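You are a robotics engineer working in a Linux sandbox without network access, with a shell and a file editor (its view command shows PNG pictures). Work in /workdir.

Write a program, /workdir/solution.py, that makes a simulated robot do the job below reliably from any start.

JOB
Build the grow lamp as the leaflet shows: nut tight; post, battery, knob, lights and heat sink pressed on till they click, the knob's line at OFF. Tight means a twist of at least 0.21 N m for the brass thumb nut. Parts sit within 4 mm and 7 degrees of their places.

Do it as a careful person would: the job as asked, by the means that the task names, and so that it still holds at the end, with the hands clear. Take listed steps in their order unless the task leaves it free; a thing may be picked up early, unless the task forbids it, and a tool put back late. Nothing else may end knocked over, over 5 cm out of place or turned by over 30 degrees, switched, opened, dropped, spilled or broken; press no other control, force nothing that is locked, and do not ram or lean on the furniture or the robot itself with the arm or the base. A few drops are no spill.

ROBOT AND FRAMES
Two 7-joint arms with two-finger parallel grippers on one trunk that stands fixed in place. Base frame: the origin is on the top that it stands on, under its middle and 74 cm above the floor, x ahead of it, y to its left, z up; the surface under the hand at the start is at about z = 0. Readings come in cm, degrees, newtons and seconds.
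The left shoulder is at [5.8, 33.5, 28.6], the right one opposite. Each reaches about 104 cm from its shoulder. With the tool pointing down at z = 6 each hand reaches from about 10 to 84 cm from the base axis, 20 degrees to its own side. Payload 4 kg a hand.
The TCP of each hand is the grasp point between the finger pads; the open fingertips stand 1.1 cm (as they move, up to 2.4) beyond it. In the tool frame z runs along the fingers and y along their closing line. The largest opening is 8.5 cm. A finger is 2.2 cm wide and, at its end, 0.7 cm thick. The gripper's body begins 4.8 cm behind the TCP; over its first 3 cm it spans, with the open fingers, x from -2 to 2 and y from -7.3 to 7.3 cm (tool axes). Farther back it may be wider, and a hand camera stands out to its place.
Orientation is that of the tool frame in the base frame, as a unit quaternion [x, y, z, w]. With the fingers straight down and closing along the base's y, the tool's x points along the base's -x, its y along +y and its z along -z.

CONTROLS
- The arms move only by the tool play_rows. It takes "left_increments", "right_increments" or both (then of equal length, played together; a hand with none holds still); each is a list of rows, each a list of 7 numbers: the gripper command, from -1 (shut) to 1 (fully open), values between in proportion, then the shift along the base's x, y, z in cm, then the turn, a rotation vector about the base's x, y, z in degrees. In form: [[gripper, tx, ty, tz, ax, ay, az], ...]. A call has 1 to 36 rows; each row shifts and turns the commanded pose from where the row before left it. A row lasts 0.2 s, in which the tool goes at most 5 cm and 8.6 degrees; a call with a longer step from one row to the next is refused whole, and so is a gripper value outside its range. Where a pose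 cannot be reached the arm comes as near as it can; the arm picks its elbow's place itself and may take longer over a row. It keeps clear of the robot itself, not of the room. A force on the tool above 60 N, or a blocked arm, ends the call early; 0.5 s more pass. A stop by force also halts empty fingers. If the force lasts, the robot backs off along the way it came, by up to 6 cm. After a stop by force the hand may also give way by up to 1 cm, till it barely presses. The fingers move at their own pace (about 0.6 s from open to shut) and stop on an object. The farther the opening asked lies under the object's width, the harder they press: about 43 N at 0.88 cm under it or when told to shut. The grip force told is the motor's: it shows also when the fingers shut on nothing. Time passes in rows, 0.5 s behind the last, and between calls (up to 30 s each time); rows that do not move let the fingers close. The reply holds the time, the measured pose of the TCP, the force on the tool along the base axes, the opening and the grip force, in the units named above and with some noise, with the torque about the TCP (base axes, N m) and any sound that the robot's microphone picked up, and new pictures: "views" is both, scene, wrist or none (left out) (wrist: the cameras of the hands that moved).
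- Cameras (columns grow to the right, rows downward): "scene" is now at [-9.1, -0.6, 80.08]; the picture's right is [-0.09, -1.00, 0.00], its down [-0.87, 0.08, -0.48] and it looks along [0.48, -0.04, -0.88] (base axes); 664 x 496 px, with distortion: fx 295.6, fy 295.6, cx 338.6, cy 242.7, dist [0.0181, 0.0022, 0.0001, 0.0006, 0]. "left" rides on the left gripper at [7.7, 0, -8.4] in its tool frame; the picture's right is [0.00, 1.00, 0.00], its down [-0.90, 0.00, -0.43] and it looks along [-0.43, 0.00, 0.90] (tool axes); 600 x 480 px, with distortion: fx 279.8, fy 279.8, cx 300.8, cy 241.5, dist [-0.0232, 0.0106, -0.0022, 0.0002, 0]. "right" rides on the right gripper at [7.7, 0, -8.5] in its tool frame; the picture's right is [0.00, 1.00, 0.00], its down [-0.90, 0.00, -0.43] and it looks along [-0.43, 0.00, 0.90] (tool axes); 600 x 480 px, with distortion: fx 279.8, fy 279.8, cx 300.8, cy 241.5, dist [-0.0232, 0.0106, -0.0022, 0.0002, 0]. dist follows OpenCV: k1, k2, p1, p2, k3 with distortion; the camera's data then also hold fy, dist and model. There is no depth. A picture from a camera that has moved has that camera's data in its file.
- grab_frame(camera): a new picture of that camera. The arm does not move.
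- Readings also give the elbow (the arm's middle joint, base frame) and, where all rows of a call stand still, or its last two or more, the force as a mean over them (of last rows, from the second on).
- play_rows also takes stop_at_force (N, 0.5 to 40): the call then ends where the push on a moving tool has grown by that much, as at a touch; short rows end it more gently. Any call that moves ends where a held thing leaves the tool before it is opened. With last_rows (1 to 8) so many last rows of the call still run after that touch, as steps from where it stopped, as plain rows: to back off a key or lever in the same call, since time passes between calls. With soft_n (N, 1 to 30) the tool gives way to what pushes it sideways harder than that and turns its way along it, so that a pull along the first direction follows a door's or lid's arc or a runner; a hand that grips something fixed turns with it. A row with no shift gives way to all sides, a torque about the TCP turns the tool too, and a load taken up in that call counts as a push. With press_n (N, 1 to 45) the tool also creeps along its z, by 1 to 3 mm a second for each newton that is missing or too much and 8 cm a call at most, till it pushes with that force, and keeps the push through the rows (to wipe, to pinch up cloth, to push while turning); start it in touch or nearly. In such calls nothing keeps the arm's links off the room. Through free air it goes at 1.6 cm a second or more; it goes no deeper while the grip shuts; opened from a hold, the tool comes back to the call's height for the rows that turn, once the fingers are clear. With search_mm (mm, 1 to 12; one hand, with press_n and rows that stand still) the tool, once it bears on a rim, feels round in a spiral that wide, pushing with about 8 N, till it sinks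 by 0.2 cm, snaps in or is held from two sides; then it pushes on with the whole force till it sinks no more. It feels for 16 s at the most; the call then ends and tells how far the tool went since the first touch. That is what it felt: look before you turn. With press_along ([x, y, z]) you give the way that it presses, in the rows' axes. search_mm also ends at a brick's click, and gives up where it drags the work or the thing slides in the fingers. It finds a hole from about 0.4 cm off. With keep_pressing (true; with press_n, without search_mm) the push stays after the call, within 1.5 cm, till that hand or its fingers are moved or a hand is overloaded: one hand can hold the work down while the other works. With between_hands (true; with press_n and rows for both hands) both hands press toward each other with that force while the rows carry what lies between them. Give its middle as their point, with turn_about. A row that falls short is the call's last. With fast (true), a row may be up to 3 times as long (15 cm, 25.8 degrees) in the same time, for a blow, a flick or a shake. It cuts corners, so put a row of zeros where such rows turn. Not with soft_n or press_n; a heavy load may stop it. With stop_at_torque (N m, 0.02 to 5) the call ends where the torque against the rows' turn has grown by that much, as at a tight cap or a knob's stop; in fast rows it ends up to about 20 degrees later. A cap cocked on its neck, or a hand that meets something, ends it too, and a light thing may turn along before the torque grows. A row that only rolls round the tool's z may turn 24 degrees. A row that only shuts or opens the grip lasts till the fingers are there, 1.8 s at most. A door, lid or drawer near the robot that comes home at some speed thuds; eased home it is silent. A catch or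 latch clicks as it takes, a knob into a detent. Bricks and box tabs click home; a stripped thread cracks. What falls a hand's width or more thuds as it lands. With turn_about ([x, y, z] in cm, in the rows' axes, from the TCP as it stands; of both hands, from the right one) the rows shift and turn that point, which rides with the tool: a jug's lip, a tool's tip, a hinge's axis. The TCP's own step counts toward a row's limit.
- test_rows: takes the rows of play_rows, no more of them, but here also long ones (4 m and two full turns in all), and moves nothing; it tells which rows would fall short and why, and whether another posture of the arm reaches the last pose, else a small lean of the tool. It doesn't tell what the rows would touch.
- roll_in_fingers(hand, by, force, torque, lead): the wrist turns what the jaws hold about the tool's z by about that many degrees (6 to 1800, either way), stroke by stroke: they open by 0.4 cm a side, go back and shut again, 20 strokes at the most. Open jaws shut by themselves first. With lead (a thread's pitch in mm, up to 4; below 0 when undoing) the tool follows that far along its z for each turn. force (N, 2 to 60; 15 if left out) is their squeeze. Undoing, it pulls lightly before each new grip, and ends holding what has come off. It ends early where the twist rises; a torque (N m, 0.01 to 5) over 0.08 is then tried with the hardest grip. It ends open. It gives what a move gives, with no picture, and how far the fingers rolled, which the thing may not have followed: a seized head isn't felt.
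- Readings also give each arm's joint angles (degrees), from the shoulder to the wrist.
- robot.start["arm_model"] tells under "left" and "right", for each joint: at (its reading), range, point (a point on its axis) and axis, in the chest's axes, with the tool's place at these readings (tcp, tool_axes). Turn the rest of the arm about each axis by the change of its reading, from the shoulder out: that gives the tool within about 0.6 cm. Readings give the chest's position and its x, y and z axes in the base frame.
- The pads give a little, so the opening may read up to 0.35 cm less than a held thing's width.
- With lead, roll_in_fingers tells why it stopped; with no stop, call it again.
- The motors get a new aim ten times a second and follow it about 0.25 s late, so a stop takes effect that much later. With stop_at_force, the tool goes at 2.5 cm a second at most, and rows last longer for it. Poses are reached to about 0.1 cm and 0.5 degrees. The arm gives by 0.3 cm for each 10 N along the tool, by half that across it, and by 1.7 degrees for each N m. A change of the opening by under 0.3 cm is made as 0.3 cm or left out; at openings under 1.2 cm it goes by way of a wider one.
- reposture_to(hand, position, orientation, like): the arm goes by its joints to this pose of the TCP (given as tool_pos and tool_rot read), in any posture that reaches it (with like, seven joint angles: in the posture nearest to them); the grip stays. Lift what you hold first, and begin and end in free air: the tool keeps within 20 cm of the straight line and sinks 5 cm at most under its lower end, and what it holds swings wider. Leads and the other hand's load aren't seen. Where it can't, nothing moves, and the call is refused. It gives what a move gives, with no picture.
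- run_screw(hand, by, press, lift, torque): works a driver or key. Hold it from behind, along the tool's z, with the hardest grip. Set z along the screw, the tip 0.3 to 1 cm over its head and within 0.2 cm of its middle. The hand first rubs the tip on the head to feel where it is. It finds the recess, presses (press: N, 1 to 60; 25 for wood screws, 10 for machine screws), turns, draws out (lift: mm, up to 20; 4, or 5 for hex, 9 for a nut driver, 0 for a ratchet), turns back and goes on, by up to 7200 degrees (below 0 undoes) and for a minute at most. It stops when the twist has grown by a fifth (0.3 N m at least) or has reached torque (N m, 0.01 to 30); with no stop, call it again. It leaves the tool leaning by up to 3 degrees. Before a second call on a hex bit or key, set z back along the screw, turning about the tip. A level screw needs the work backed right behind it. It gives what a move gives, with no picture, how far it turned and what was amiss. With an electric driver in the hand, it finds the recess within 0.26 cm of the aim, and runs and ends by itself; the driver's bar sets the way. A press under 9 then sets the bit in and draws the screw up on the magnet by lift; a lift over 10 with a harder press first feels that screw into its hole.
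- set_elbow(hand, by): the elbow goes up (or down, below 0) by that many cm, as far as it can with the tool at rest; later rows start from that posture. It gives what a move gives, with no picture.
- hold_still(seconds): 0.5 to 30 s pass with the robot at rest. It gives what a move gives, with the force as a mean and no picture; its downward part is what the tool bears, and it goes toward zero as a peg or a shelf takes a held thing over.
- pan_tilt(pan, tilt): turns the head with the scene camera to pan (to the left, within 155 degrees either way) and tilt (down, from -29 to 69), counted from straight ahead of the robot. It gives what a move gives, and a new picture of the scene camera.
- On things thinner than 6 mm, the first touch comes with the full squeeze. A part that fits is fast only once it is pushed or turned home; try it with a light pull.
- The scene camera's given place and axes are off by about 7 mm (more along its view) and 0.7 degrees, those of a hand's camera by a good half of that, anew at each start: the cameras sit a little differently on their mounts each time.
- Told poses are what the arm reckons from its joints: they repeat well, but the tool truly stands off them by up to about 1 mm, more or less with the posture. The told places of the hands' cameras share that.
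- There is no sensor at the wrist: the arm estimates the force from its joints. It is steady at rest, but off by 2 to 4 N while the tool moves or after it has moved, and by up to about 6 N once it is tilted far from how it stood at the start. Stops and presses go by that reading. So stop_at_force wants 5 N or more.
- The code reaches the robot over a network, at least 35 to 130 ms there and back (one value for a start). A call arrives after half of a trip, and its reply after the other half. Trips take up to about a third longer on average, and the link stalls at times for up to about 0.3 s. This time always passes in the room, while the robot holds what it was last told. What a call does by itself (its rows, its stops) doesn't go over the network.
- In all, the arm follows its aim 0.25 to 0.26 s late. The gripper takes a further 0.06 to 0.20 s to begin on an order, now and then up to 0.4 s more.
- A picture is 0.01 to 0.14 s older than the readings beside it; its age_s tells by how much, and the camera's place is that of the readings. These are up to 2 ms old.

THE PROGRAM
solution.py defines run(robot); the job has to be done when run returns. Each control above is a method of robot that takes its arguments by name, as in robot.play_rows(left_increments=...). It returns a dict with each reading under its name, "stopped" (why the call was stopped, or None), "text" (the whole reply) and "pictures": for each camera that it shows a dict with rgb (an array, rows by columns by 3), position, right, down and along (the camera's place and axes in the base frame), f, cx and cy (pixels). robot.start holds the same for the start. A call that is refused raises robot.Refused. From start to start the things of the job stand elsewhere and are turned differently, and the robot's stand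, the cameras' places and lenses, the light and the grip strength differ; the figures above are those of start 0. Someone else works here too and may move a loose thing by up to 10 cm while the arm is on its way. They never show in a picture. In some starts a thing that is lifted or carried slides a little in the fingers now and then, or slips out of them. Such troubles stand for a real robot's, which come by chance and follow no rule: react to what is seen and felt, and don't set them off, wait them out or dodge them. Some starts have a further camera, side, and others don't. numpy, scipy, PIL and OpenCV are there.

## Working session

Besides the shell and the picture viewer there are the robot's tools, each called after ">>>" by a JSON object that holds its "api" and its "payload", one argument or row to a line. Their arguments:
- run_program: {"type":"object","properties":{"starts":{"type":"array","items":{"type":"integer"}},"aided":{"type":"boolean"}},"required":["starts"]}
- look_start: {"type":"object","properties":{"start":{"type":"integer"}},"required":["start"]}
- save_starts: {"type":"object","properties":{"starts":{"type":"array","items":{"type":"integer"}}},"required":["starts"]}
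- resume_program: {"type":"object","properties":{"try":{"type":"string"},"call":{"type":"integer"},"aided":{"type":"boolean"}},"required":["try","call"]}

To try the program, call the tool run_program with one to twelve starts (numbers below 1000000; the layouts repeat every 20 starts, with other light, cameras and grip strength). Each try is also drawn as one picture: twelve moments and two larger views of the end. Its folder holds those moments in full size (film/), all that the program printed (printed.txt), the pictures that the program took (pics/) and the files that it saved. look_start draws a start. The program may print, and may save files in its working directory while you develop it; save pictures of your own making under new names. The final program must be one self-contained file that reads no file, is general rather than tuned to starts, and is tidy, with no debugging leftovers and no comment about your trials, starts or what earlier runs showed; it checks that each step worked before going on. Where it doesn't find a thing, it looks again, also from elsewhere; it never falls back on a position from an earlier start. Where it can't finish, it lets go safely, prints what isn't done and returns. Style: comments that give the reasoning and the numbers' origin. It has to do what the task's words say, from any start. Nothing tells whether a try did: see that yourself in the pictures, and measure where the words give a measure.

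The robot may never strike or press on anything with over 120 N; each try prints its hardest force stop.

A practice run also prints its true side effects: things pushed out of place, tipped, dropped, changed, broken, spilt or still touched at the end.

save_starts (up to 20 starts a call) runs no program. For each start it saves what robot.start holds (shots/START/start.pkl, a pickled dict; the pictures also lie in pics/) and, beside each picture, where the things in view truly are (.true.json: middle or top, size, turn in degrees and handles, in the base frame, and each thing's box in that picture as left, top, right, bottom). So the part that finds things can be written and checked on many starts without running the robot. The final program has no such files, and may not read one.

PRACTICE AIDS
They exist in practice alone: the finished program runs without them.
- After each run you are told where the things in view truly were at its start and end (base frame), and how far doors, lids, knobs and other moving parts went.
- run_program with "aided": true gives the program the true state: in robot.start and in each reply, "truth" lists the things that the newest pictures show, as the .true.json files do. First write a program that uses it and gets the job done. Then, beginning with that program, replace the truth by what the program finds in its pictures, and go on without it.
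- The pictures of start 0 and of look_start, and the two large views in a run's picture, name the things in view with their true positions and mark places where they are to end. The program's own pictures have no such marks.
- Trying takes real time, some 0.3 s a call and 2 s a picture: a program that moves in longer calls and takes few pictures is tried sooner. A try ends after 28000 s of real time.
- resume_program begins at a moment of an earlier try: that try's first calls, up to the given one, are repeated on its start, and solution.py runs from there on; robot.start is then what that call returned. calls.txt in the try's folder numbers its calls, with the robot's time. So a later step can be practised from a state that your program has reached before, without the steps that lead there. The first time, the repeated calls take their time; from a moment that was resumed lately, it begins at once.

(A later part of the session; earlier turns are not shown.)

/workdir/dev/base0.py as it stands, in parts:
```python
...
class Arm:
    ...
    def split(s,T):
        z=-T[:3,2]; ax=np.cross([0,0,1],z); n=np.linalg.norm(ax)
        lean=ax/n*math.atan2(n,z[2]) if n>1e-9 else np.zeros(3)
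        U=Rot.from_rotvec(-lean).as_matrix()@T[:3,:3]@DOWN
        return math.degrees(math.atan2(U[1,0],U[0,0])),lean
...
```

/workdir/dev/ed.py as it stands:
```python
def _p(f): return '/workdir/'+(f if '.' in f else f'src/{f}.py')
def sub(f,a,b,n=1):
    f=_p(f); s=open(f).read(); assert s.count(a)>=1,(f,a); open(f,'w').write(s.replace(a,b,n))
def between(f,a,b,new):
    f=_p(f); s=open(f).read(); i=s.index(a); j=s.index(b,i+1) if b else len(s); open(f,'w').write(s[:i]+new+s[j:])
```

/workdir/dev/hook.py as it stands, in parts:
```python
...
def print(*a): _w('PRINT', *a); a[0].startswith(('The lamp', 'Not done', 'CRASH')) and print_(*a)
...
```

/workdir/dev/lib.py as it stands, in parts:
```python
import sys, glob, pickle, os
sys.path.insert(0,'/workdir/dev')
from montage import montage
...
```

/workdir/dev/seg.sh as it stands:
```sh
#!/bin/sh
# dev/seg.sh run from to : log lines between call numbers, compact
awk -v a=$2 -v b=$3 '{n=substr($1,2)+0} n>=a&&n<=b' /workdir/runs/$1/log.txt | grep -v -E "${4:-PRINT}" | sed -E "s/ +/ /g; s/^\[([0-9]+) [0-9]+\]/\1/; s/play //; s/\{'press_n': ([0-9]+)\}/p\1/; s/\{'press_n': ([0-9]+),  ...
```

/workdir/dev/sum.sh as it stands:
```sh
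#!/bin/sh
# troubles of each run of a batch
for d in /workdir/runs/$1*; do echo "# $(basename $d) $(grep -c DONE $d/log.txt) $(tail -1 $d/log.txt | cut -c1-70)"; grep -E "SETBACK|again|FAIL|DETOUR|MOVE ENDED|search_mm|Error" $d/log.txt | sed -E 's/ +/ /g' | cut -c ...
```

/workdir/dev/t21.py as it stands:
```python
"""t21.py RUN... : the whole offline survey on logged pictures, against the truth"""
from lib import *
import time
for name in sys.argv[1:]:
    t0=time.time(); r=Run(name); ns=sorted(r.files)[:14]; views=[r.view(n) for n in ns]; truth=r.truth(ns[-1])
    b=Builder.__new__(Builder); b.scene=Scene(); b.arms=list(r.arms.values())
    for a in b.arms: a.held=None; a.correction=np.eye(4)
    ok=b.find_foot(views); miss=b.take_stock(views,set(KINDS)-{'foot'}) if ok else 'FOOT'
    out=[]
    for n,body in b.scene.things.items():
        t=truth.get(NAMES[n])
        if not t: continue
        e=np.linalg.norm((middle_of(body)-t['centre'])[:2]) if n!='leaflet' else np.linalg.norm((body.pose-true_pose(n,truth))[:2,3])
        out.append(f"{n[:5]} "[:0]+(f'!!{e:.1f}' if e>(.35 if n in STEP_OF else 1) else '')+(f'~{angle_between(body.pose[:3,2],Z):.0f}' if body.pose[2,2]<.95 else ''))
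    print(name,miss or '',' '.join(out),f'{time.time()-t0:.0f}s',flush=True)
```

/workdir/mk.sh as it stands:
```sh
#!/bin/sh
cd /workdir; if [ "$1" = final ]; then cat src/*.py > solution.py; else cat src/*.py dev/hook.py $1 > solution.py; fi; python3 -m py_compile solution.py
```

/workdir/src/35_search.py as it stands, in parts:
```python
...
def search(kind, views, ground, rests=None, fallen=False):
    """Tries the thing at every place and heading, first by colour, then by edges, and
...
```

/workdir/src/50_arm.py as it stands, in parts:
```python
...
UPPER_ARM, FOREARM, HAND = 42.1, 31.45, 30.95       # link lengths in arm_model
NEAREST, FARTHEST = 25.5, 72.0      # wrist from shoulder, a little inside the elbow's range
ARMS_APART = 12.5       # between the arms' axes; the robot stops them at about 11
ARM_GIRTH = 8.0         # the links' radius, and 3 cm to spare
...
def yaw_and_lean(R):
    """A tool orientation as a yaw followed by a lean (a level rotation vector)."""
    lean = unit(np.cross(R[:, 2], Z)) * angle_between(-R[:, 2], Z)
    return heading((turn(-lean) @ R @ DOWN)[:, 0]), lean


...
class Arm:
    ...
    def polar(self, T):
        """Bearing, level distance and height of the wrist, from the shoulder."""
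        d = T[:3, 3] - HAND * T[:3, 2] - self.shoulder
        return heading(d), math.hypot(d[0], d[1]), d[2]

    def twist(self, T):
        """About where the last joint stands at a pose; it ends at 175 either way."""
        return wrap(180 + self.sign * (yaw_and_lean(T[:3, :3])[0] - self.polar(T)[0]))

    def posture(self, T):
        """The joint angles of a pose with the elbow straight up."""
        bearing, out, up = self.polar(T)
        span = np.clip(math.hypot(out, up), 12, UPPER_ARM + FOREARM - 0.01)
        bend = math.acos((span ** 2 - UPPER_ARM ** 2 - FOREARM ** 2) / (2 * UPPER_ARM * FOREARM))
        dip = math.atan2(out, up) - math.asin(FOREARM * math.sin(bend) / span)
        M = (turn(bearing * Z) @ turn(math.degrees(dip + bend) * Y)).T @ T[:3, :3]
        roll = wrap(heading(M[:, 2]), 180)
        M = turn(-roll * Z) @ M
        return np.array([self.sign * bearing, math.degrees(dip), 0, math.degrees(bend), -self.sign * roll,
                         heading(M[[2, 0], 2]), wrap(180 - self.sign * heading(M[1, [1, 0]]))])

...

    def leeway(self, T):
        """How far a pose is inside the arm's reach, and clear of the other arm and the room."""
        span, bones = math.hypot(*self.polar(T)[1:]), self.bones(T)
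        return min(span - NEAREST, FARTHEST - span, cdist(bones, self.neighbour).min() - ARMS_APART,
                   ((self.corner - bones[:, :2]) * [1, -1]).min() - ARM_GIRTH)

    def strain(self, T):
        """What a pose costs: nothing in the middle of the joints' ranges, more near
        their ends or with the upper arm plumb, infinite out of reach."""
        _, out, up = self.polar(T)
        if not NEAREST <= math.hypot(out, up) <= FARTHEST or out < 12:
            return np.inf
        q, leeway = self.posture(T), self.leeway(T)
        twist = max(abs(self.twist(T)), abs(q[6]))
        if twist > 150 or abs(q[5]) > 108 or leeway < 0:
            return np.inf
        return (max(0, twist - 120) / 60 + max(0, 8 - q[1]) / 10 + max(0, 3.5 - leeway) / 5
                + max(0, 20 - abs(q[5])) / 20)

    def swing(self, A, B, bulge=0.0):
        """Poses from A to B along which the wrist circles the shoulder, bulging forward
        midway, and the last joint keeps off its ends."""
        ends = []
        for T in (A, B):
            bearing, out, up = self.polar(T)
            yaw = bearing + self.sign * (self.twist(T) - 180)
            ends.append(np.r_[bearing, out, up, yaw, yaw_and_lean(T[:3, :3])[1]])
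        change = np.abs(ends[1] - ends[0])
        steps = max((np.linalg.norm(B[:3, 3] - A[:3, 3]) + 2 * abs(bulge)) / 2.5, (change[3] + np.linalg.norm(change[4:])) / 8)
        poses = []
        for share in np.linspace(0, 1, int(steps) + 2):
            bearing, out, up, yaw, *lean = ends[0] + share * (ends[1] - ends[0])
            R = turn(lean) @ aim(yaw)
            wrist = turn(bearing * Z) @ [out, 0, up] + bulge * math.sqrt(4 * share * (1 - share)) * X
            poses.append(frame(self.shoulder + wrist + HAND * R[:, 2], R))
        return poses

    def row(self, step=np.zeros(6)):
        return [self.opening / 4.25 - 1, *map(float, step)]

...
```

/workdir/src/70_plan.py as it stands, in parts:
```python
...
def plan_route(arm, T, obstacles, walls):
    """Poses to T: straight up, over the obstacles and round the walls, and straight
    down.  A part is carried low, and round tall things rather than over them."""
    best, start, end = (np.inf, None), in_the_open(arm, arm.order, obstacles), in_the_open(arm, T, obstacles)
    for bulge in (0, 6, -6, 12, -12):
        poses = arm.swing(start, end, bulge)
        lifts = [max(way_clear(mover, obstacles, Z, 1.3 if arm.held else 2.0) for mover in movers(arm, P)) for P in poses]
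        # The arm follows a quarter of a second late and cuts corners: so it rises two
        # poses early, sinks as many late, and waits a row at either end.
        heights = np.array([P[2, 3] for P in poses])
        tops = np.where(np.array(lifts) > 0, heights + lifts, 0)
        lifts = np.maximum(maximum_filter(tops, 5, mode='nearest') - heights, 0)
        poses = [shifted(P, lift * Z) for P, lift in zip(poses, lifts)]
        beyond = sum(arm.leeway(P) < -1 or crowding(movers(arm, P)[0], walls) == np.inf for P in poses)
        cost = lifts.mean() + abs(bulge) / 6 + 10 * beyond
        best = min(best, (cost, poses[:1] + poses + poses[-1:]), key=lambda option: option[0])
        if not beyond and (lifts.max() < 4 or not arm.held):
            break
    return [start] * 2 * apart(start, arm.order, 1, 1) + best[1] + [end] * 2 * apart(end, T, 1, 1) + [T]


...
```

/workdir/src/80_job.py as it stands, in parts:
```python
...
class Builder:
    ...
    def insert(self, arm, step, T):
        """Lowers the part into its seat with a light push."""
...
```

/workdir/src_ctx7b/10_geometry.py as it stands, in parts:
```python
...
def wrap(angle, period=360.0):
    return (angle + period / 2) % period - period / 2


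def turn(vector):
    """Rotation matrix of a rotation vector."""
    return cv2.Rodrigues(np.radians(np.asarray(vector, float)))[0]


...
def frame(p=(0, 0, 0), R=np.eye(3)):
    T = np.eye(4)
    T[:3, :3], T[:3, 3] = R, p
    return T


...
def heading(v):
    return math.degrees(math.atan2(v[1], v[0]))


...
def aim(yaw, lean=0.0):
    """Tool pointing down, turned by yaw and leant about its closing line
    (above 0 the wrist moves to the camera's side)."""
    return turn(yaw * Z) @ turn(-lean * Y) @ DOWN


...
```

```bash
cd /workdir/dev; cat > /tmp/e6.py <<'EOF'
import sys; sys.path.insert(0,'/workdir/dev')
from ed import *
sub('50_arm',"roll = wrap(heading(M[:, 2]), 180)","roll = heading(M[:, 2])")
between('50_arm',"    def leeway(self, T):","    def strain",'''    def leeway(self, T):
        """How far a pose is inside the arm's reach, and clear of the other arm and the room.
        The tool must not lean out past the forearm's line either: there the wrist turns
        over, after which the arm can hold the tool upright only with its elbow hanging."""
        span, bones = math.hypot(*self.polar(T)[1:]), self.bones(T)
        return min(span - NEAREST, FARTHEST - span, cdist(bones, self.neighbour).min() - ARMS_APART,
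                   ((self.corner - bones[:, :2]) * [1, -1]).min() - ARM_GIRTH, (110 - abs(self.posture(T)[4])) / 10)

''')
between('50_arm',"    def swing(self, A, B","    def row(",'''    def swing(self, A, B, bulge, straighten):
        """Poses from A to B along which the wrist circles the shoulder and the last joint
        keeps off its ends.  Midway the path bulges forward, and the tool may straighten up."""
        ends = []
        for T in (A, B):
            bearing, out, up = self.polar(T)
            yaw = bearing + self.sign * (self.twist(T) - 180)
            ends.append(np.r_[bearing, out, up, yaw, yaw_and_lean(T[:3, :3])[1]])
        change = np.abs(ends[1] - ends[0])
        steps = max((np.linalg.norm(B[:3, 3] - A[:3, 3]) + 2 * abs(bulge)) / 2.5,
                    (change[3] + np.linalg.norm(change[4:])) / 8, 18 * straighten)
        poses = []
        for share in np.linspace(0, 1, int(steps) + 2):
            bearing, out, up, yaw, *lean = ends[0] + share * (ends[1] - ends[0])
            midway = math.sqrt(4 * share * (1 - share))
            wrist = self.shoulder + turn(bearing * Z) @ [out, 0, up] + bulge * midway * X
            poses.append(frame(wrist + HAND * turn(lean) @ -Z, turn(np.multiply(lean, 1 - straighten * midway ** 2)) @ aim(yaw)))
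        return poses

''')
sub('70_plan',"""    for bulge in (0, 6, -6, 12, -12):
        poses = arm.swing(start, end, bulge)
""","""    for bulge, straighten in ((0, 0), (6, 0), (-6, 0), (12, 0), (-12, 0), (0, 1)):
        poses = arm.swing(start, end, bulge, straighten)
""")
sub('70_plan',"cost = lifts.mean() + abs(bulge) / 6 + 10 * beyond","cost = lifts.mean() + abs(bulge) / 6 + 3 * straighten + 10 * beyond")
EOF
python /tmp/e6.py; grep -n "swing(" *.py ../src/*.py | cut -c1-120; (timeout 560 python t29.py 0 100 > /tmp/cov2.txt 2>&1 & timeout 560 python t29.py 100 100 > /tmp/cov3.txt 2>&1; wait); cat /tmp/cov[23].txt | wc -l; grep -hE "NOGRIP|ENDLESS|Error" /tmp/cov[23].txt;  cat /tmp/cov[23].txt | awk -F'|' '{n=split($2,a," "); c[n-1]++} END{for(k in c) print k,c[k]}'
```

```text
base0.py:57:    def swing(s,A,B,now=True):
base0.py:76:        path+=s.swing(A,B)
exp2.py:6:    L_.move(L_.swing(L_.order, frame([35, 20, 36], aim(0))))
exp2.py:8:    R_.move(R_.swing(R_.order, T))
exp2.py:11:        L_.move(L_.swing(L_.order, G))
survey.py:15:        p=a.swing(a.order,T)
../src/50_arm.py:122:    def swing(self, A, B, bulge, straighten):
../src/70_plan.py:147:        poses = arm.swing(start, end, bulge, straighten)
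143
4 L14 heat sink (90, 0, 0) [ 31. -33.   3.] | NOGRIP 2s
24 L7 post (88, 0, 0) [34. 11.  1.] | NOGRIP 7s
41 L13 heat sink (90, 0, 0) [ 32. -39.   3.] | NOGRIP 2s
42 L1 blue light (90, 0, 0) [ 32. -16.   1.] | NOGRIP 39s
51 L7 heat sink (90, 0, 0) [ 35. -26.   3.] | NOGRIP 3s
55 L19 white light (90, 0, 0) [ 31. -40.   2.] | NOGRIP 30s
64 L10 heat sink (90, 0, 0) [ 37. -34.   3.] | NOGRIP 2s
79 L2 heat sink (90, 0, 0) [ 32. -32.   3.] | NOGRIP 3s
108 L0 white light (59, 0, 0) [ 14. -30.   1.] | NOGRIP 56s
124 L17 blue light (59, 0, 0) [24.  4.  2.] | NOGRIP 88s
144 L6 blue light (180, 0, 0) [37. -9.  2.] | NOGRIP 25s
1 69
2 40
3 24
4 10
```

```bash
cd /workdir/dev; (python t21.py 027_start36 027_start24 027_start44 027_start1093 027_start1003 021_start35 2>&1 | cut -c1-200 & python t21.py 027_start1018 027_start1025 027_start1076 027_start47 027_start49 021_start31 2>&1 | cut -c1-200; wait)
```

```text
027_start1018                 48s
027_start1025                 45s
027_start1076                 47s
027_start47                 46s
027_start49                 47s
021_start31                 48s
027_start36                 45s
027_start24             ~90    47s
027_start44             ~90    50s
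027_start1093                 48s
027_start1003                 47s
021_start35               ~90  45s
```

```bash
cd /workdir/dev; (python t5.py 0 1 2 3 4 5 6 7 8 9 > /tmp/p0.txt & python t5.py 10 11 12 13 14 15 16 17 18 19 > /tmp/p1.txt; wait); cat /tmp/p0.txt /tmp/p1.txt | grep -o -E "^[0-9]+|[a-z ]+:NONE|[a-z]{3,4} ?:[lr][0-9]+/[-0-9.n]+/([4-9]|1[0-9])\.[0-9]" | tr '\n' ' '; cp -r ../src ../src_ctx9a
```

```text
0 1 2 3 4  red light:NONE 5 6 7 8 spac:r10/0.2/4.0 9 10 11 12 13 whit:r20/0.2/4.0 14 15  white light:NONE 16 17 18 whit:r20/0.2/4.4 19 
```

```bash
cd /workdir; ./mk.sh; python -c "import ast;ast.parse(open('solution.py').read())"
```

```text
(no output)
```

>>> {"api": "run_program", "payload": {
  "starts": [64,84,104,124,144,164,55,50,56,63],
  "aided": true
}}

```text
start 64: the program ran to its end; ended at 964 s after 322 calls; force stops 0; side effects: none; picture: runs/031_start64/film.png
truly, at the start (base frame, cm): lamp foot middle [24.9, 0.5, 2.3], turned 9.0 degrees; clay saucer middle [37.0, 31.5, 1.4], turned -90.0 degrees; white lamp head middle [37.5, -30.9, 1.4], turned -90.0 degrees; green battery middle [22.0, 20.0, 1.8], turned -90.0 degrees; square lamp post middle [32.0, 21.5, 8.7], turned -90.0 degrees; black heat sink middle [29.5, -34.6, 1.6], turned 96.0 degrees; grow lamp leaflet middle [55.5, -2.0, 13.3], turned -90.0 degrees; yellow lamp tray middle [30.0, 27.0, 1.7], turned -90.0 degrees; grey lamp tray middle [30.0, -31.0, 0.7], turned -90.0 degrees; blue towel middle [21.9, 52.0, 2.0], its own corners [[20.0, 52.3, 0.1], [13.4, 47.8, 1.2], [30.0, 46.6, 1.5], [36.3, 48.4, 0.1]], 21% lying open
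truly, at the end (base frame, cm): lamp foot middle [25.0, 0.4, 2.3], turned 9.0 degrees; clay saucer middle [26.2, 2.6, 2.2], turned -127.0 degrees; white lamp head middle [23.6, 2.6, 14.7], turned 8.0 degrees; black spacer middle [16.2, 1.7, 16.1], turned -118.0 degrees; green battery middle [18.2, -4.9, 2.6], turned -171.0 degrees; timer knob middle [34.0, -2.5, 2.1], turned 8.0 degrees; square lamp post middle [16.2, 1.6, 9.5], turned -81.0 degrees; brass thumb nut middle [16.2, 1.6, 17.2], turned -111.0 degrees; black heat sink middle [26.1, 2.9, 16.3], turned -172.0 degrees; tube plug middle [49.3, -62.0, 0.7], turned 90.0 degrees; tube plug middle [49.3, -63.9, 0.7], turned 90.0 degrees; tube plug middle [49.3, -65.8, 0.7], turned 90.0 degrees; blue towel middle [21.9, 52.0, 2.0], its own corners [[20.0, 52.3, 0.1], [13.4, 47.8, 1.2], [30.0, 46.6, 1.5], [36.3, 48.4, 0.1]], 21% lying open; tube plug middle [49.3, -67.7, 0.7], turned 90.0 degrees; tube plug middle [49.3, -69.6, 0.7], turned 90.0 degrees; drip tube middle [21.5, -62.0, 0.2]
The lamp is built.

start 84: the program ran to its end; ended at 894 s after 299 calls; force stops 0; side effects: none; picture: runs/031_start84/film.png
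truly, at the start (base frame, cm): lamp foot middle [24.9, 0.5, 2.3], turned 9.0 degrees; clay saucer middle [37.0, 31.5, 1.4], turned -90.0 degrees; white lamp head middle [37.5, -30.9, 1.4], turned -90.0 degrees; black spacer middle [22.0, 33.0, 0.8], turned -90.0 degrees; green battery middle [22.0, 20.0, 1.8], turned -90.0 degrees; timer knob middle [28.2, 32.5, 1.3], turned -90.0 degrees; square lamp post middle [32.0, 21.5, 8.7], turned -90.0 degrees; brass thumb nut middle [22.0, 27.0, 1.1], turned -90.0 degrees; red plug-in light middle [23.8, -15.3, 1.3], turned 1.0 degrees; blue plug-in light middle [21.5, -31.0, 1.5], turned -90.0 degrees; white plug-in light middle [18.9, -36.8, 1.5], turned -160.0 degrees; black heat sink middle [29.5, -34.6, 1.6], turned 96.0 degrees; grow lamp leaflet middle [55.5, -2.0, 13.3], turned -90.0 degrees; yellow lamp tray middle [30.0, 27.0, 1.7], turned -90.0 degrees; grey lamp tray middle [30.0, -31.0, 0.7], turned -90.0 degrees; blue towel middle [21.9, 52.0, 2.0], its own corners [[20.0, 52.3, 0.1], [13.5, 47.8, 1.2], [30.0, 46.6, 1.5], [36.3, 48.4, 0.1]], 21% lying open
truly, at the end (base frame, cm): lamp foot middle [24.9, 0.4, 2.3], turned 9.0 degrees; clay saucer middle [26.1, 2.6, 2.2], turned -125.0 degrees; white lamp head middle [23.5, 2.6, 14.7], turned 7.0 degrees; black spacer middle [16.2, 1.7, 16.1], turned -143.0 degrees; green battery middle [18.1, -4.9, 2.6], turned -172.0 degrees; timer knob middle [34.0, -2.5, 2.1], turned 9.0 degrees; square lamp post middle [16.2, 1.6, 9.5], turned -82.0 degrees; brass thumb nut middle [16.2, 1.6, 17.2], turned 159.0 degrees; black heat sink middle [26.1, 2.9, 16.3], turned -173.0 degrees; tube plug middle [49.3, -62.0, 0.7], turned 90.0 degrees; tube plug middle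 [49.3, -63.9, 0.7], turned 90.0 degrees; tube plug middle [49.3, -65.8, 0.7], turned 90.0 degrees; blue towel middle [21.9, 52.0, 2.0], its own corners [[20.0, 52.3, 0.1], [13.5, 47.8, 1.2], [30.0, 46.6, 1.5], [36.3, 48.4, 0.1]], 21% lying open; tube plug middle [49.3, -67.7, 0.7], turned 90.0 degrees; tube plug middle [49.3, -69.6, 0.7], turned 90.0 degrees; drip tube middle [21.5, -62.0, 0.2]
The lamp is built.

start 104: the program ran to its end; ended at 969 s after 325 calls; force stops 0; side effects: none; picture: runs/031_start104/film.png
truly, at the start (base frame, cm): lamp foot middle [24.9, 0.5, 2.3], turned 9.0 degrees; clay saucer middle [37.0, 31.5, 1.4], turned -90.0 degrees; white lamp head middle [37.5, -30.9, 1.4], turned -90.0 degrees; black spacer middle [22.0, 33.0, 0.8], turned -90.0 degrees; green battery middle [22.0, 20.0, 1.8], turned -90.0 degrees; timer knob middle [28.2, 32.5, 1.3], turned -90.0 degrees; square lamp post middle [32.0, 21.5, 8.7], turned -90.0 degrees; brass thumb nut middle [22.0, 27.0, 1.1], turned -90.0 degrees; red plug-in light middle [23.8, -15.3, 1.3], turned 1.0 degrees; blue plug-in light middle [21.5, -31.0, 1.5], turned -90.0 degrees; white plug-in light middle [18.9, -36.8, 1.5], turned -160.0 degrees; black heat sink middle [29.5, -34.6, 1.6], turned 96.0 degrees; grow lamp leaflet middle [55.5, -2.0, 13.3], turned -90.0 degrees; yellow lamp tray middle [30.0, 27.0, 1.7], turned -90.0 degrees; grey lamp tray middle [30.0, -31.0, 0.7], turned -90.0 degrees; blue towel middle [21.9, 52.0, 2.0], its own corners [[20.0, 52.3, 0.1], [13.5, 47.8, 1.2], [30.0, 46.6, 1.5], [36.3, 48.4, 0.1]], 21% lying open
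truly, at the end (base frame, cm): lamp foot middle [25.2, 0.3, 2.3], turned 8.0 degrees; clay saucer middle [26.3, 2.5, 2.2], turned -127.0 degrees; white lamp head middle [23.7, 2.6, 14.7], turned 8.0 degrees; black spacer middle [16.4, 1.7, 16.1], turned -144.0 degrees; green battery middle [18.3, -4.9, 2.6], turned -172.0 degrees; timer knob middle [34.2, -2.6, 2.1], turned 8.0 degrees; square lamp post middle [16.4, 1.6, 9.5], turned -82.0 degrees; brass thumb nut middle [16.4, 1.6, 17.2], turned 158.0 degrees; black heat sink middle [26.3, 2.9, 16.3], turned -173.0 degrees; tube plug middle [49.3, -62.0, 0.7], turned 90.0 degrees; tube plug middle [49.3, -63.9, 0.7], turned 90.0 degrees; tube plug middle [49.3, -65.8, 0.7], turned 90.0 degrees; blue towel middle [21.9, 52.0, 2.0], its own corners [[20.0, 52.3, 0.1], [13.5, 47.8, 1.2], [30.0, 46.6, 1.5], [36.3, 48.4, 0.1]], 21% lying open; tube plug middle [49.3, -67.7, 0.7], turned 90.0 degrees; tube plug middle [49.3, -69.6, 0.7], turned 90.0 degrees; drip tube middle [21.5, -62.0, 0.2]
The lamp is built.

start 124: the program ran to its end; ended at 942 s after 309 calls; force stops 0; side effects: none; picture: runs/031_start124/film.png
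truly, at the start (base frame, cm): lamp foot middle [24.9, 0.5, 2.3], turned 9.0 degrees; clay saucer middle [37.0, 31.5, 1.4], turned -90.0 degrees; white lamp head middle [37.5, -30.9, 1.4], turned -90.0 degrees; black spacer middle [22.0, 33.0, 0.8], turned -90.0 degrees; green battery middle [22.0, 20.0, 1.8], turned -90.0 degrees; timer knob middle [28.2, 32.5, 1.3], turned -90.0 degrees; square lamp post middle [32.0, 21.5, 8.7], turned -90.0 degrees; brass thumb nut middle [22.0, 27.0, 1.1], turned -90.0 degrees; red plug-in light middle [23.8, -15.3, 1.3], turned 1.0 degrees; blue plug-in light middle [21.5, -31.0, 1.5], turned -90.0 degrees; white plug-in light middle [18.9, -36.8, 1.5], turned -160.0 degrees; black heat sink middle [29.5, -34.6, 1.6], turned 96.0 degrees; grow lamp leaflet middle [55.5, -2.0, 13.3], turned -90.0 degrees; yellow lamp tray middle [30.0, 27.0, 1.7], turned -90.0 degrees; grey lamp tray middle [30.0, -31.0, 0.7], turned -90.0 degrees; blue towel middle [21.9, 52.0, 2.0], its own corners [[20.0, 52.3, 0.1], [13.4, 47.8, 1.2], [30.0, 46.6, 1.5], [36.3, 48.4, 0.1]], 21% lying open
truly, at the end (base frame, cm): lamp foot middle [24.9, 0.6, 2.3], turned 10.0 degrees; clay saucer middle [26.0, 2.8, 2.2], turned 128.0 degrees; white lamp head middle [23.4, 2.8, 14.7], turned 9.0 degrees; black spacer middle [16.0, 1.7, 16.1], turned -141.0 degrees; green battery middle [18.2, -4.8, 2.6], turned -170.0 degrees; timer knob middle [34.0, -2.1, 2.1], turned 10.0 degrees; square lamp post middle [16.1, 1.7, 9.5], turned -80.0 degrees; brass thumb nut middle [16.1, 1.7, 17.2], turned -109.0 degrees; black heat sink middle [26.0, 3.2, 16.3], turned -171.0 degrees; tube plug middle [49.3, -62.0, 0.7], turned 90.0 degrees; tube plug middle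 [49.3, -63.9, 0.7], turned 90.0 degrees; tube plug middle [49.3, -65.8, 0.7], turned 90.0 degrees; blue towel middle [21.9, 52.0, 2.0], its own corners [[20.0, 52.3, 0.1], [13.4, 47.8, 1.2], [30.0, 46.6, 1.5], [36.3, 48.4, 0.1]], 21% lying open; tube plug middle [49.3, -67.7, 0.7], turned 90.0 degrees; tube plug middle [49.3, -69.6, 0.7], turned 90.0 degrees; drip tube middle [21.5, -62.0, 0.2]
The lamp is built.

start 144: the program ran to its end; ended at 944 s after 333 calls; force stops 0; side effects: none; picture: runs/031_start144/film.png
truly, at the start (base frame, cm): lamp foot middle [24.9, 0.5, 2.3], turned 9.0 degrees; clay saucer middle [37.0, 31.5, 1.4], turned -90.0 degrees; white lamp head middle [37.5, -30.9, 1.4], turned -90.0 degrees; black spacer middle [22.0, 33.0, 0.8], turned -90.0 degrees; green battery middle [22.0, 20.0, 1.8], turned -90.0 degrees; timer knob middle [28.2, 32.5, 1.3], turned -90.0 degrees; square lamp post middle [32.0, 21.5, 8.7], turned -90.0 degrees; brass thumb nut middle [22.0, 27.0, 1.1], turned -90.0 degrees; red plug-in light middle [23.8, -15.3, 1.3], turned 1.0 degrees; blue plug-in light middle [21.5, -31.0, 1.5], turned -90.0 degrees; white plug-in light middle [18.9, -36.8, 1.5], turned -160.0 degrees; black heat sink middle [29.5, -34.6, 1.6], turned 96.0 degrees; grow lamp leaflet middle [55.5, -2.0, 13.3], turned -90.0 degrees; yellow lamp tray middle [30.0, 27.0, 1.7], turned -90.0 degrees; grey lamp tray middle [30.0, -31.0, 0.7], turned -90.0 degrees; blue towel middle [21.9, 52.0, 2.0], its own corners [[20.0, 52.3, 0.1], [13.4, 47.8, 1.2], [30.0, 46.6, 1.5], [36.3, 48.4, 0.1]], 21% lying open
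truly, at the end (base frame, cm): lamp foot middle [25.0, 0.6, 2.3], turned 9.0 degrees; clay saucer middle [26.1, 2.8, 2.2], turned 173.0 degrees; white lamp head middle [23.5, 2.9, 14.7], turned 9.0 degrees; green battery middle [18.3, -4.8, 2.6], turned -171.0 degrees; timer knob middle [34.0, -2.2, 2.1], turned 10.0 degrees; square lamp post middle [16.2, 1.7, 9.5], turned -80.0 degrees; brass thumb nut middle [16.2, 1.7, 17.2], turned 161.0 degrees; black heat sink middle [26.0, 3.2, 16.3], turned -171.0 degrees; tube plug middle [49.3, -62.0, 0.7], turned 90.0 degrees; tube plug middle [49.3, -63.9, 0.7], turned 90.0 degrees; tube plug middle [49.3, -65.8, 0.7], turned 90.0 degrees; blue towel middle [21.9, 52.0, 2.0], its own corners [[20.0, 52.3, 0.1], [13.4, 47.8, 1.2], [30.0, 46.6, 1.5], [36.3, 48.4, 0.1]], 21% lying open; tube plug middle [49.3, -67.7, 0.7], turned 90.0 degrees; tube plug middle [49.3, -69.6, 0.7], turned 90.0 degrees; drip tube middle [21.5, -62.0, 0.2]; tube plug middle [49.3, -71.5, 0.7], turned 90.0 degrees
The lamp is built.

start 164: the program ran to its end; ended at 927 s after 315 calls; force stops 0; side effects: none; picture: runs/031_start164/film.png
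truly, at the start (base frame, cm): lamp foot middle [24.9, 0.5, 2.3], turned 9.0 degrees; clay saucer middle [37.0, 31.5, 1.4], turned -90.0 degrees; white lamp head middle [37.5, -30.9, 1.4], turned -90.0 degrees; black spacer middle [22.0, 33.0, 0.8], turned -90.0 degrees; green battery middle [22.0, 20.0, 1.8], turned -90.0 degrees; timer knob middle [28.2, 32.5, 1.3], turned -90.0 degrees; square lamp post middle [32.0, 21.5, 8.7], turned -90.0 degrees; brass thumb nut middle [22.0, 27.0, 1.1], turned -90.0 degrees; red plug-in light middle [23.8, -15.3, 1.3], turned 1.0 degrees; blue plug-in light middle [21.5, -31.0, 1.5], turned -90.0 degrees; white plug-in light middle [18.9, -36.8, 1.5], turned -160.0 degrees; black heat sink middle [29.5, -34.6, 1.6], turned 96.0 degrees; grow lamp leaflet middle [55.5, -2.0, 13.3], turned -90.0 degrees; yellow lamp tray middle [30.0, 27.0, 1.7], turned -90.0 degrees; grey lamp tray middle [30.0, -31.0, 0.7], turned -90.0 degrees; blue towel middle [21.9, 52.0, 2.0], its own corners [[20.0, 52.3, 0.1], [13.5, 47.8, 1.2], [30.0, 46.6, 1.5], [36.3, 48.4, 0.1]], 21% lying open
truly, at the end (base frame, cm): lamp foot middle [24.9, 0.5, 2.3], turned 9.0 degrees; clay saucer middle [26.1, 2.6, 2.2], turned -127.0 degrees; white lamp head middle [23.5, 2.6, 14.7], turned 7.0 degrees; green battery middle [18.2, -4.8, 2.6], turned -171.0 degrees; timer knob middle [34.0, -2.4, 2.1], turned 9.0 degrees; square lamp post middle [16.2, 1.6, 9.5], turned -82.0 degrees; brass thumb nut middle [16.2, 1.6, 17.2], turned -112.0 degrees; black heat sink middle [26.1, 2.9, 16.3], turned -172.0 degrees; tube plug middle [49.3, -62.0, 0.7], turned 90.0 degrees; tube plug middle [49.3, -63.9, 0.7], turned 90.0 degrees; tube plug middle [49.3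, -65.8, 0.7], turned 90.0 degrees; blue towel middle [21.9, 52.0, 2.0], its own corners [[20.0, 52.3, 0.1], [13.5, 47.8, 1.2], [30.0, 46.6, 1.5], [36.3, 48.4, 0.1]], 21% lying open; tube plug middle [49.3, -67.7, 0.7], turned 90.0 degrees; tube plug middle [49.3, -69.6, 0.7], turned 90.0 degrees; drip tube middle [21.5, -62.0, 0.2]; tube plug middle [49.3, -71.5, 0.7], turned 90.0 degrees
The lamp is built.

start 55: the program ran to its end; ended at 859 s after 297 calls; force stops 0; side effects: none; picture: runs/031_start55/film.png
truly, at the start (base frame, cm): lamp foot middle [31.6, -12.9, 2.3], turned -137.0 degrees; clay saucer middle [40.4, 23.2, 1.4], turned -88.0 degrees; white lamp head middle [42.2, -40.9, 1.4], turned -89.0 degrees; black spacer middle [25.4, 24.1, 0.8], turned -88.0 degrees; green battery middle [25.9, 11.1, 1.8], turned -88.0 degrees; timer knob middle [31.6, 23.9, 1.3], turned -88.0 degrees; square lamp post middle [35.9, 13.0, 8.7], turned -88.0 degrees; brass thumb nut middle [25.6, 18.1, 1.1], turned -88.0 degrees; red plug-in light middle [28.6, -30.9, 1.5], turned 45.0 degrees; blue plug-in light middle [28.7, -41.9, 1.5], turned 12.0 degrees; white plug-in light middle [28.2, -51.8, 1.7], turned -160.0 degrees; black heat sink middle [33.9, -41.1, 1.6], turned -89.0 degrees; grow lamp leaflet middle [60.5, -12.0, 13.3], turned -90.0 degrees; grey lamp tray middle [34.7, -41.1, 0.7], turned -89.0 degrees; yellow lamp tray middle [33.6, 18.4, 1.7], turned -88.0 degrees
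truly, at the end (base frame, cm): lamp foot middle [31.7, -12.9, 2.3], turned -137.0 degrees; clay saucer middle [32.0, -15.4, 2.2], turned -73.0 degrees; white lamp head middle [34.2, -14.0, 14.7], turned -137.0 degrees; black spacer middle [39.7, -9.0, 16.1], turned -21.0 degrees; green battery middle [34.3, -4.7, 2.6], turned -137.0 degrees; timer knob middle [22.6, -15.6, 2.1], turned -137.0 degrees; square lamp post middle [39.6, -9.0, 9.5], turned -47.0 degrees; brass thumb nut middle [39.6, -9.0, 17.2], turned -104.0 degrees; red plug-in light middle [35.1, -13.2, 15.2], turned -180.0 degrees; blue plug-in light middle [32.3, -15.8, 15.2], turned 54.0 degrees; white plug-in light middle [29.5, -18.3, 15.2], turned -38.0 degrees; black heat sink middle [32.3, -15.8, 16.3], turned 43.0 degrees; blue towel middle [26.9, 42.0, 2.0], its own corners [[25.0, 42.3, 0.1], [18.5, 37.8, 1.2], [35.0, 36.6, 1.5], [41.3, 38.4, 0.1]], 21% lying open; grey lamp tray middle [34.7, -41.1, 0.7], turned -89.0 degrees; drip tube middle [26.5, -72.0, 0.2]; drip tube middle [26.5, -73.9, 0.2]
The lamp is built.

start 50: the program ran to its end; ended at 868 s after 305 calls; force stops 0; side effects: none; picture: runs/031_start50/film.png
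truly, at the start (base frame, cm): lamp foot middle [33.8, -12.4, 2.3], turned -27.0 degrees; clay saucer middle [42.0, 21.5, 1.4], turned -90.0 degrees; white lamp head middle [42.2, -42.8, 1.4], turned -90.0 degrees; black spacer middle [27.0, 23.0, 0.8], turned -90.0 degrees; green battery middle [27.0, 10.0, 1.8], turned -90.0 degrees; timer knob middle [33.2, 22.5, 1.3], turned -90.0 degrees; square lamp post middle [37.0, 11.5, 8.7], turned -90.0 degrees; brass thumb nut middle [27.0, 17.0, 1.1], turned -90.0 degrees; red plug-in light middle [27.9, -39.8, 1.5], turned 31.0 degrees; blue plug-in light middle [28.3, -45.7, 1.5], turned -65.0 degrees; white plug-in light middle [25.3, -53.6, 1.5], turned -107.0 degrees; black heat sink middle [33.9, -42.8, 1.6], turned -90.0 degrees; grow lamp leaflet middle [60.5, -12.0, 13.3], turned -90.0 degrees; grey lamp tray middle [34.7, -42.8, 0.7], turned -90.0 degrees; yellow lamp tray middle [35.0, 17.0, 1.7], turned -90.0 degrees
truly, at the end (base frame, cm): lamp foot middle [33.8, -12.3, 2.3], turned -27.0 degrees; clay saucer middle [36.1, -11.3, 2.2], turned -161.0 degrees; white lamp head middle [34.0, -9.6, 14.7], turned -27.0 degrees; green battery middle [25.3, -12.7, 2.6], turned -27.0 degrees; timer knob middle [39.5, -19.9, 2.1], turned -27.0 degrees; square lamp post middle [27.4, -6.3, 9.5], turned 63.0 degrees; brass thumb nut middle [27.4, -6.3, 17.2], turned 94.0 degrees; black heat sink middle [36.3, -10.7, 16.3], turned -27.0 degrees; grey lamp tray middle [34.7, -42.8, 0.7], turned -90.0 degrees; blue towel middle [26.9, 42.0, 2.0], its own corners [[25.0, 42.3, 0.1], [18.5, 37.8, 1.2], [35.0, 36.6, 1.5], [41.3, 38.4, 0.1]], 21% lying open; drip tube middle [26.5, -72.0, 0.2]; drip tube middle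 [26.5, -73.9, 0.2]; tube plug middle [54.3, -72.0, 0.7], turned 90.0 degrees; drip tube middle [26.5, -75.8, 0.2]; tube plug middle [54.3, -73.9, 0.7], turned 90.0 degrees; drip tube middle [26.5, -77.7, 0.2]
The lamp is built.

start 56: the program ran to its end; ended at 852 s after 292 calls; force stops 0; side effects: none; picture: runs/031_start56/film.png
truly, at the start (base frame, cm): lamp foot middle [28.1, -10.5, 2.3], turned -21.0 degrees; clay saucer middle [37.0, 26.5, 1.4], turned -90.0 degrees; white lamp head middle [37.5, -35.9, 1.4], turned -90.0 degrees; black spacer middle [22.0, 28.0, 0.8], turned -90.0 degrees; green battery middle [22.0, 15.0, 1.8], turned -90.0 degrees; timer knob middle [28.2, 27.5, 1.3], turned -90.0 degrees; square lamp post middle [32.0, 16.5, 8.7], turned -90.0 degrees; brass thumb nut middle [22.0, 22.0, 1.1], turned -90.0 degrees; red plug-in light middle [21.5, -29.5, 1.5], turned -90.0 degrees; blue plug-in light middle [21.5, -36.0, 1.5], turned -90.0 degrees; white plug-in light middle [23.9, -43.6, 1.5], turned -95.0 degrees; black heat sink middle [29.2, -36.0, 1.6], turned -90.0 degrees; grow lamp leaflet middle [55.5, -7.0, 13.3], turned -90.0 degrees; yellow lamp tray middle [30.0, 22.0, 1.7], turned -90.0 degrees; grey lamp tray middle [30.0, -36.0, 0.7], turned -90.0 degrees
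truly, at the end (base frame, cm): lamp foot middle [28.1, -10.5, 2.3], turned -21.0 degrees; clay saucer middle [30.2, -9.2, 2.2], turned -142.0 degrees; white lamp head middle [28.0, -7.9, 14.7], turned -22.0 degrees; green battery middle [19.6, -11.7, 2.6], turned 159.0 degrees; timer knob middle [34.5, -17.5, 2.1], turned -22.0 degrees; square lamp post middle [21.1, -5.1, 9.5], turned -111.0 degrees; brass thumb nut middle [21.1, -5.1, 17.2], turned 175.0 degrees; black heat sink middle [30.4, -8.8, 16.3], turned -22.0 degrees; tube plug middle [49.3, -67.0, 0.7], turned 90.0 degrees; tube plug middle [49.3, -68.9, 0.7], turned 90.0 degrees; blue towel middle [21.9, 47.0, 2.0], its own corners [[20.0, 47.3, 0.1], [13.5, 42.8, 1.2], [30.0, 41.6, 1.5], [36.3, 43.4, 0.1]], 21% lying open; tube plug middle [49.3, -70.8, 0.7], turned 90.0 degrees; tube plug middle [49.3, -72.7, 0.7], turned 90.0 degrees; drip tube middle [21.5, -67.0, 0.2]; tube plug middle [49.3, -74.6, 0.7], turned 90.0 degrees; drip tube middle [21.5, -68.9, 0.2]
The lamp is built.

start 63: the program ran to its end; ended at 863 s after 288 calls; force stops 0; side effects: none; picture: runs/031_start63/film.png
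truly, at the start (base frame, cm): lamp foot middle [28.3, -4.9, 2.3], turned 166.0 degrees; clay saucer middle [37.0, 31.5, 1.4], turned -90.0 degrees; white lamp head middle [37.5, -30.9, 1.4], turned -90.0 degrees; black spacer middle [22.0, 33.0, 0.8], turned -90.0 degrees; green battery middle [22.0, 20.0, 1.8], turned -90.0 degrees; timer knob middle [28.2, 32.5, 1.3], turned -90.0 degrees; square lamp post middle [32.0, 21.5, 8.7], turned -90.0 degrees; brass thumb nut middle [22.0, 27.0, 1.1], turned -90.0 degrees; red plug-in light middle [23.6, -20.5, 1.5], turned 33.0 degrees; blue plug-in light middle [21.5, -31.0, 1.5], turned -90.0 degrees; white plug-in light middle [21.9, -42.3, 1.5], turned 86.0 degrees; black heat sink middle [29.2, -31.0, 1.6], turned -90.0 degrees; grow lamp leaflet middle [55.5, -2.0, 13.3], turned -90.0 degrees; yellow lamp tray middle [30.0, 27.0, 1.7], turned -90.0 degrees; grey lamp tray middle [30.0, -31.0, 0.7], turned -90.0 degrees
truly, at the end (base frame, cm): lamp foot middle [28.0, -4.9, 2.3], turned 166.0 degrees; clay saucer middle [26.1, -6.5, 2.2], turned -135.0 degrees; white lamp head middle [28.4, -7.6, 14.7], turned 166.0 degrees; green battery middle [36.3, -2.6, 2.6], turned 166.0 degrees; timer knob middle [20.8, 1.2, 2.1], turned 166.0 degrees; square lamp post middle [35.6, -9.4, 9.5], turned -103.0 degrees; brass thumb nut middle [35.6, -9.4, 17.2], turned -162.0 degrees; black heat sink middle [25.9, -7.0, 16.3], turned -14.0 degrees; tube plug middle [49.3, -62.0, 0.7], turned 90.0 degrees; tube plug middle [49.3, -63.9, 0.7], turned 90.0 degrees; tube plug middle [49.3, -65.8, 0.7], turned 90.0 degrees; blue towel middle [21.9, 52.0, 2.0], its own corners [[20.0, 52.3, 0.1], [13.4, 47.8, 1.2], [30.0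, 46.6, 1.5], [36.3, 48.4, 0.1]], 21% lying open; tube plug middle [49.3, -67.7, 0.7], turned 90.0 degrees; tube plug middle [49.3, -69.6, 0.7], turned 90.0 degrees; drip tube middle [21.5, -62.0, 0.2]; tube plug middle [49.3, -71.5, 0.7], turned 90.0 degrees
The lamp is built.
```

```bash
cd /workdir; dev/sum.sh 031 9 130 | grep -v "DETOUR\|again red light"; grep -h -E "roll" runs/031_start{64,55}/log.txt | sed -E 's/ +/ /g' | cut -c1-250
```

```text
# 031_start104 11 [325 969] PRINT The lamp is built.
[263 835] play l {'press_n': 12.0, 'search_mm': 3} the left tool went since the first touch: [-0.38, 0.0, -0.27] | stopped in row 
[291 902] play l {'press_n': 12.0, 'search_mm': 3} the left tool went since the first touch: [0.5, -0.1, -0.12] [30.64, 3.56, 18.5
# 031_start124 11 [309 942] PRINT The lamp is built.
[98 292] play r {'press_n': 12.0, 'search_mm': 3} the right tool went since the first touch: [0.03, -0.09, -0.76] | stopped in row
[230 775] play l {'press_n': 12.0, 'search_mm': 3} the left tool went since the first touch: [-0.21, 0.04, -0.15] | stopped in row
[276 876] play l {'press_n': 12.0, 'search_mm': 3} the left tool went since the first touch: [-0.09, 0.3, -0.27] [30.09, 3.9, 18.2
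# 031_start144 11 [333 944] PRINT The lamp is built.
[107 286] play r {'press_n': 12.0, 'search_mm': 3} the right tool went since the first touch: [0.0, -0.03, -0.73] | stopped in row
[293 865] play l {'press_n': 12.0, 'search_mm': 3} the left tool went since the first touch: [0.0, 0.31, -0.11] | stopped in row 7
# 031_start164 11 [315 927] PRINT The lamp is built.
[276 849] play l {'press_n': 12.0, 'search_mm': 3} the left tool went since the first touch: [0.08, 0.12, -0.19] | stopped in row 
# 031_start50 11 [305 868] PRINT The lamp is built.
[235 732] play r {'press_n': 12.0, 'search_mm': 3} the right tool went since the first touch: [0.11, 0.0, -0.25] | stopped in row 
# 031_start55 11 [297 858] PRINT The lamp is built.
[257 765] again white light T[44.0, -0.8, 1.1] y169 t0 cpu 86 mb 414
# 031_start56 11 [292 852] PRINT The lamp is built.
# 031_start63 11 [288 863] PRINT The lamp is built.
[199 668] play l {'press_n': 12.0, 'search_mm': 3} the left tool went since the first touch: [0.14, 0.13, -0.25] [30.08, -7.82, 18
[227 733] play l {'press_n': 12.0, 'search_mm': 3} the left tool went since the first touch: [-0.38, 0.34, -0.24] | stopped in row
# 031_start64 11 [322 964] PRINT The lamp is built.
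[102 288] play r {'press_n': 12.0, 'search_mm': 3} the right tool went since the first touch: [0.16, 0.17, -0.98] | stopped in row
[242 790] play l {'press_n': 12.0, 'search_mm': 3} the left tool went since the first touch: [-0.12, -0.05, -0.22] | stopped in ro
[289 896] play l {'press_n': 12.0, 'search_mm': 3} the left tool went since the first touch: [-0.17, -0.02, -0.49] [29.96, 3.58, 1
# 031_start84 11 [299 894] PRINT The lamp is built.
[191 532] roll r {'torque': 0.35} fingers rolled: 790.0 | strokes: 5 [16.19, 1.62, 19.75] F [-1.1, 0.7, -1.3] w 4.4
[192 596] roll r {'torque': 0.35} fingers rolled: 730.0 | strokes: 5 [16.2, 1.7, 19.5] F [0.2, -0.6, -2.0] w 4.4
[193 664] roll r {'torque': 0.35} fingers rolled: 630.0 | strokes: 6 | stopped: the twist at the wrist rose to the torque asked for [16.24, 1.59, 19.32] F [-1.2, -1.0, -0.8] w 4.4
[179 493] roll r {'torque': 0.35} fingers rolled: 950.0 | strokes: 6 [39.45, -8.99, 19.75] F [1.7, 0.3, -0.2] w 4.39
[180 554] roll r {'torque': 0.35} fingers rolled: 720.0 | strokes: 5 [39.45, -8.95, 19.5] F [0.6, 0.4, -0.8] w 4.39
[181 606] roll r {'torque': 0.35} fingers rolled: 476.0 | strokes: 5 | stopped: the twist at the wrist rose to the torque asked for [39.53, -8.99, 19.38] F [0.3, 0.5, -1.1] w 4.39
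```

```bash
cd /workdir; dev/seg.sh 031_start104 278 303 "PRINT" 200; dev/seg.sh 031_start63 217 235 "PRINT" 200
```

```text
279 white light 1 ok [18.96 -36.8 1.49] y0.3 t0.0 s0.85 T[18.9 -36.8 1.5] y-160 t1
279 white light 2 ok [18.96 -36.79 1.5] y0.1 t0.1 s0.89 T[18.9 -36.8 1.5] y-160 t1
283 held [19.03 -36.82 2.47] y0.0 t0.2 s0.65 tool [0.16 -0.02 2.67] T[18.9 -36.8 2.5] y-160 t1
285 held [30.35 0.3 18.1] y-37.1 t0.0 s0.47 tool [0.16 -0.04 2.67] T[30.3 0.2 18.1] y163 t1
285 head 1 ok [23.55 2.78 14.77] y8.4 t0.1 s0.79 T[23.5 2.7 14.7] y8 t0
287 held [29.88 3.72 17.1] y-37.4 t0.1 s0.48 tool [0.15 -0.08 2.67] T[29.9 3.6 17.1] y163 t1
287 head 2 ok [23.55 2.78 14.81] y8.4 t0.2 s0.79 T[23.5 2.7 14.7] y8 t0
287 lined [30.18 3.67 17.83]
289 l {'press_n': 8.0} [30.13 3.68 18.64] F [0.5 -0.9 7.1] w 2.58
290 l {'press_n': 8.0} [30.15 3.67 18.61] F [-0.9 0.0 9.0] w 2.58
291 l {'press_n': 12.0 'search_mm': 3} the left tool went since the first touch: [0.5 -0.1 -0.12] [30.64 3.56 18.5] F [-1.3 0.5 6.8] w 2.58
292 l {'press_n': 10.0} [30.65 3.57 18.49] F [-1.8 1.0 9.7] w 2.58
293 l {'press_n': 18.0} [30.64 3.58 18.4] F [-3.4 2.3 17.9] w 2.58
294 l {'press_n': 28.0} [30.67 3.56 18.29] F [-3.4 3.9 28.9] w 2.58
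299 l {'press_n': 15.0} [29.74 3.63 19.3] F [-1.7 -0.3 15.1] w 0.0
300 l {'press_n': 22.0} [29.56 3.61 19.09] F [-6.2 1.7 22.2] w 0.0
301 l {'press_n': 32.0} [29.59 3.62 18.98] F [-8.4 2.7 30.8] w 0.0
302 l {'press_n': 40.0} heard: snap [29.59 3.61 18.53] F [-8.8 6.6 39.5] w 0.0
219 held [21.45 -31.13 2.57] y2.9 t0.1 s0.83 tool [0.06 -0.03 2.42] T[21.5 -31.0 2.5] y-90 t0
221 held [25.45 -10.65 18.12] y31.9 t0.2 s0.74 tool [0.05 -0.04 2.43] T[25.5 -10.6 18.1] y-61 t0
221 head 1 ok [28.79 -7.74 14.8] y166.7 t0.2 s0.79 T[28.8 -7.6 14.7] y167 t0
223 held [26.22 -7.14 17.1] y31.9 t0.1 s0.78 tool [0.03 -0.05 2.44] T[26.3 -7.1 17.1] y-61 t0
223 head 2 ok [28.79 -7.72 14.78] y166.6 t0.2 s0.82 T[28.8 -7.6 14.7] y167 t0
223 lined [26.24 -7.16 17.62]
225 l {'press_n': 8.0} [26.2 -7.13 18.38] F [-1.1 2.2 7.7] w 2.6
226 l {'press_n': 8.0} [26.2 -7.13 18.35] F [-0.9 3.2 9.6] w 2.6
227 l {'press_n': 12.0 'search_mm': 3} the left tool went since the first touch: [-0.38 0.34 -0.24] |  it sank and bears again or is held from two sides [25.81 -6.81 18.13] F [-0.5 0.0 -0.3] w 2.6
228 l {'press_n': 10.0} [25.8 -6.82 18.12] F [-2.2 3.4 11.0] w 2.6
229 l {'press_n': 18.0} [25.79 -6.82 18.09] F [-2.9 5.2 16.9] w 2.6
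230 l {'press_n': 28.0} [25.79 -6.82 17.96] F [-4.9 8.5 28.8] w 2.6
235 l {'press_n': 10.0} [26.34 -7.23 19.17] F [-0.5 0.6 9.5] w 0.0
```

```bash
cd /workdir/dev; cat > t30.py <<'EOF'
"""heights after touch-down, per part"""
import re,glob,sys,collections
D=collections.defaultdict(list)
for f in sorted(sum((glob.glob(f'/workdir/runs/{b}*/log.txt') for b in sys.argv[1:]),[])):
    z=None
    for l in open(f):
        if '== PLAN' in l: part=re.search(r'PLAN (.*?) (left|right)',l); side=part[2][0]; part=part[1]; z=None
        if 'lined' in l: z=float(l.split('[')[-1].strip(' ]\n').split()[2]); h=None; done=False
        elif z is not None and 'press_n' in l and not done:
            p=eval(re.search(r'(\[[^\[]*\]) F',l)[1]); n=float(re.search(r"press_n': ([\d.]+)",l)[1])
            if 'search' in l: D[part.split()[-1]].append((h,f'{h:.2f}>{p[2]-z:.2f}')); done=True
            elif n<14: h=p[2]-z
            elif h is not None: D[part.split()[-1]].append((h,f'{h:.2f}')); done=True
        elif z is not None and not done and h is not None: D[part.split()[-1]].append((h,f'{h:.2f}')); done=True
for k,v in D.items():
    v.sort(); print(k,len(v),v[0][1],'med',v[len(v)//2][1],'|',*[s for h,s in v[-(18 if k=='light' else 8):]])
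EOF
python t30.py 031 027 019
```

```text
saucer 30 -0.03 med 0.02 | 0.07 0.07 0.09 0.14 0.15 0.16 0.16 0.37>0.00
battery 35 -0.18 med 0.00 | 0.02 0.03 0.03 0.04 0.04 0.05 0.57>-0.05 0.58>-0.08
knob 29 -0.02 med 0.08 | 0.80>0.07 0.81>0.06 0.81>0.07 0.82>0.10 0.82>0.05 0.92>0.10 1.05>0.09 1.09>0.09
post 31 0.02 med 0.07 | 0.09 0.10 0.11 0.13 0.40 1.65>1.52 1.80>1.68 3.58
head 29 -0.06 med 0.00 | 0.05 0.06 0.06 0.10 0.15 0.15 0.38 0.64
spacer 29 -0.04 med -0.01 | 0.03 0.03 0.04 0.05 0.05 0.05 0.06 0.07
nut 29 0.72 med 0.75 | 0.78 0.78 0.79 0.80 0.80 0.81 0.82 0.83
light 87 0.42 med 0.63 | 0.69>0.46 0.69>0.53 0.70>0.44 0.70>0.56 0.70>0.46 0.71>0.55 0.72>0.43 0.72>0.62 0.72>0.49 0.73>0.46 0.73>0.47 0.73>0.49 0.73>0.51 0.74>0.49 0.75>0.47 0.75>0.65 0.78>0.67 0.86>0.37
sink 29 -0.09 med 0.17 | 0.20 0.21 0.27 0.32 0.44 0.49>0.20 0.51>0.25 0.53>0.30
```

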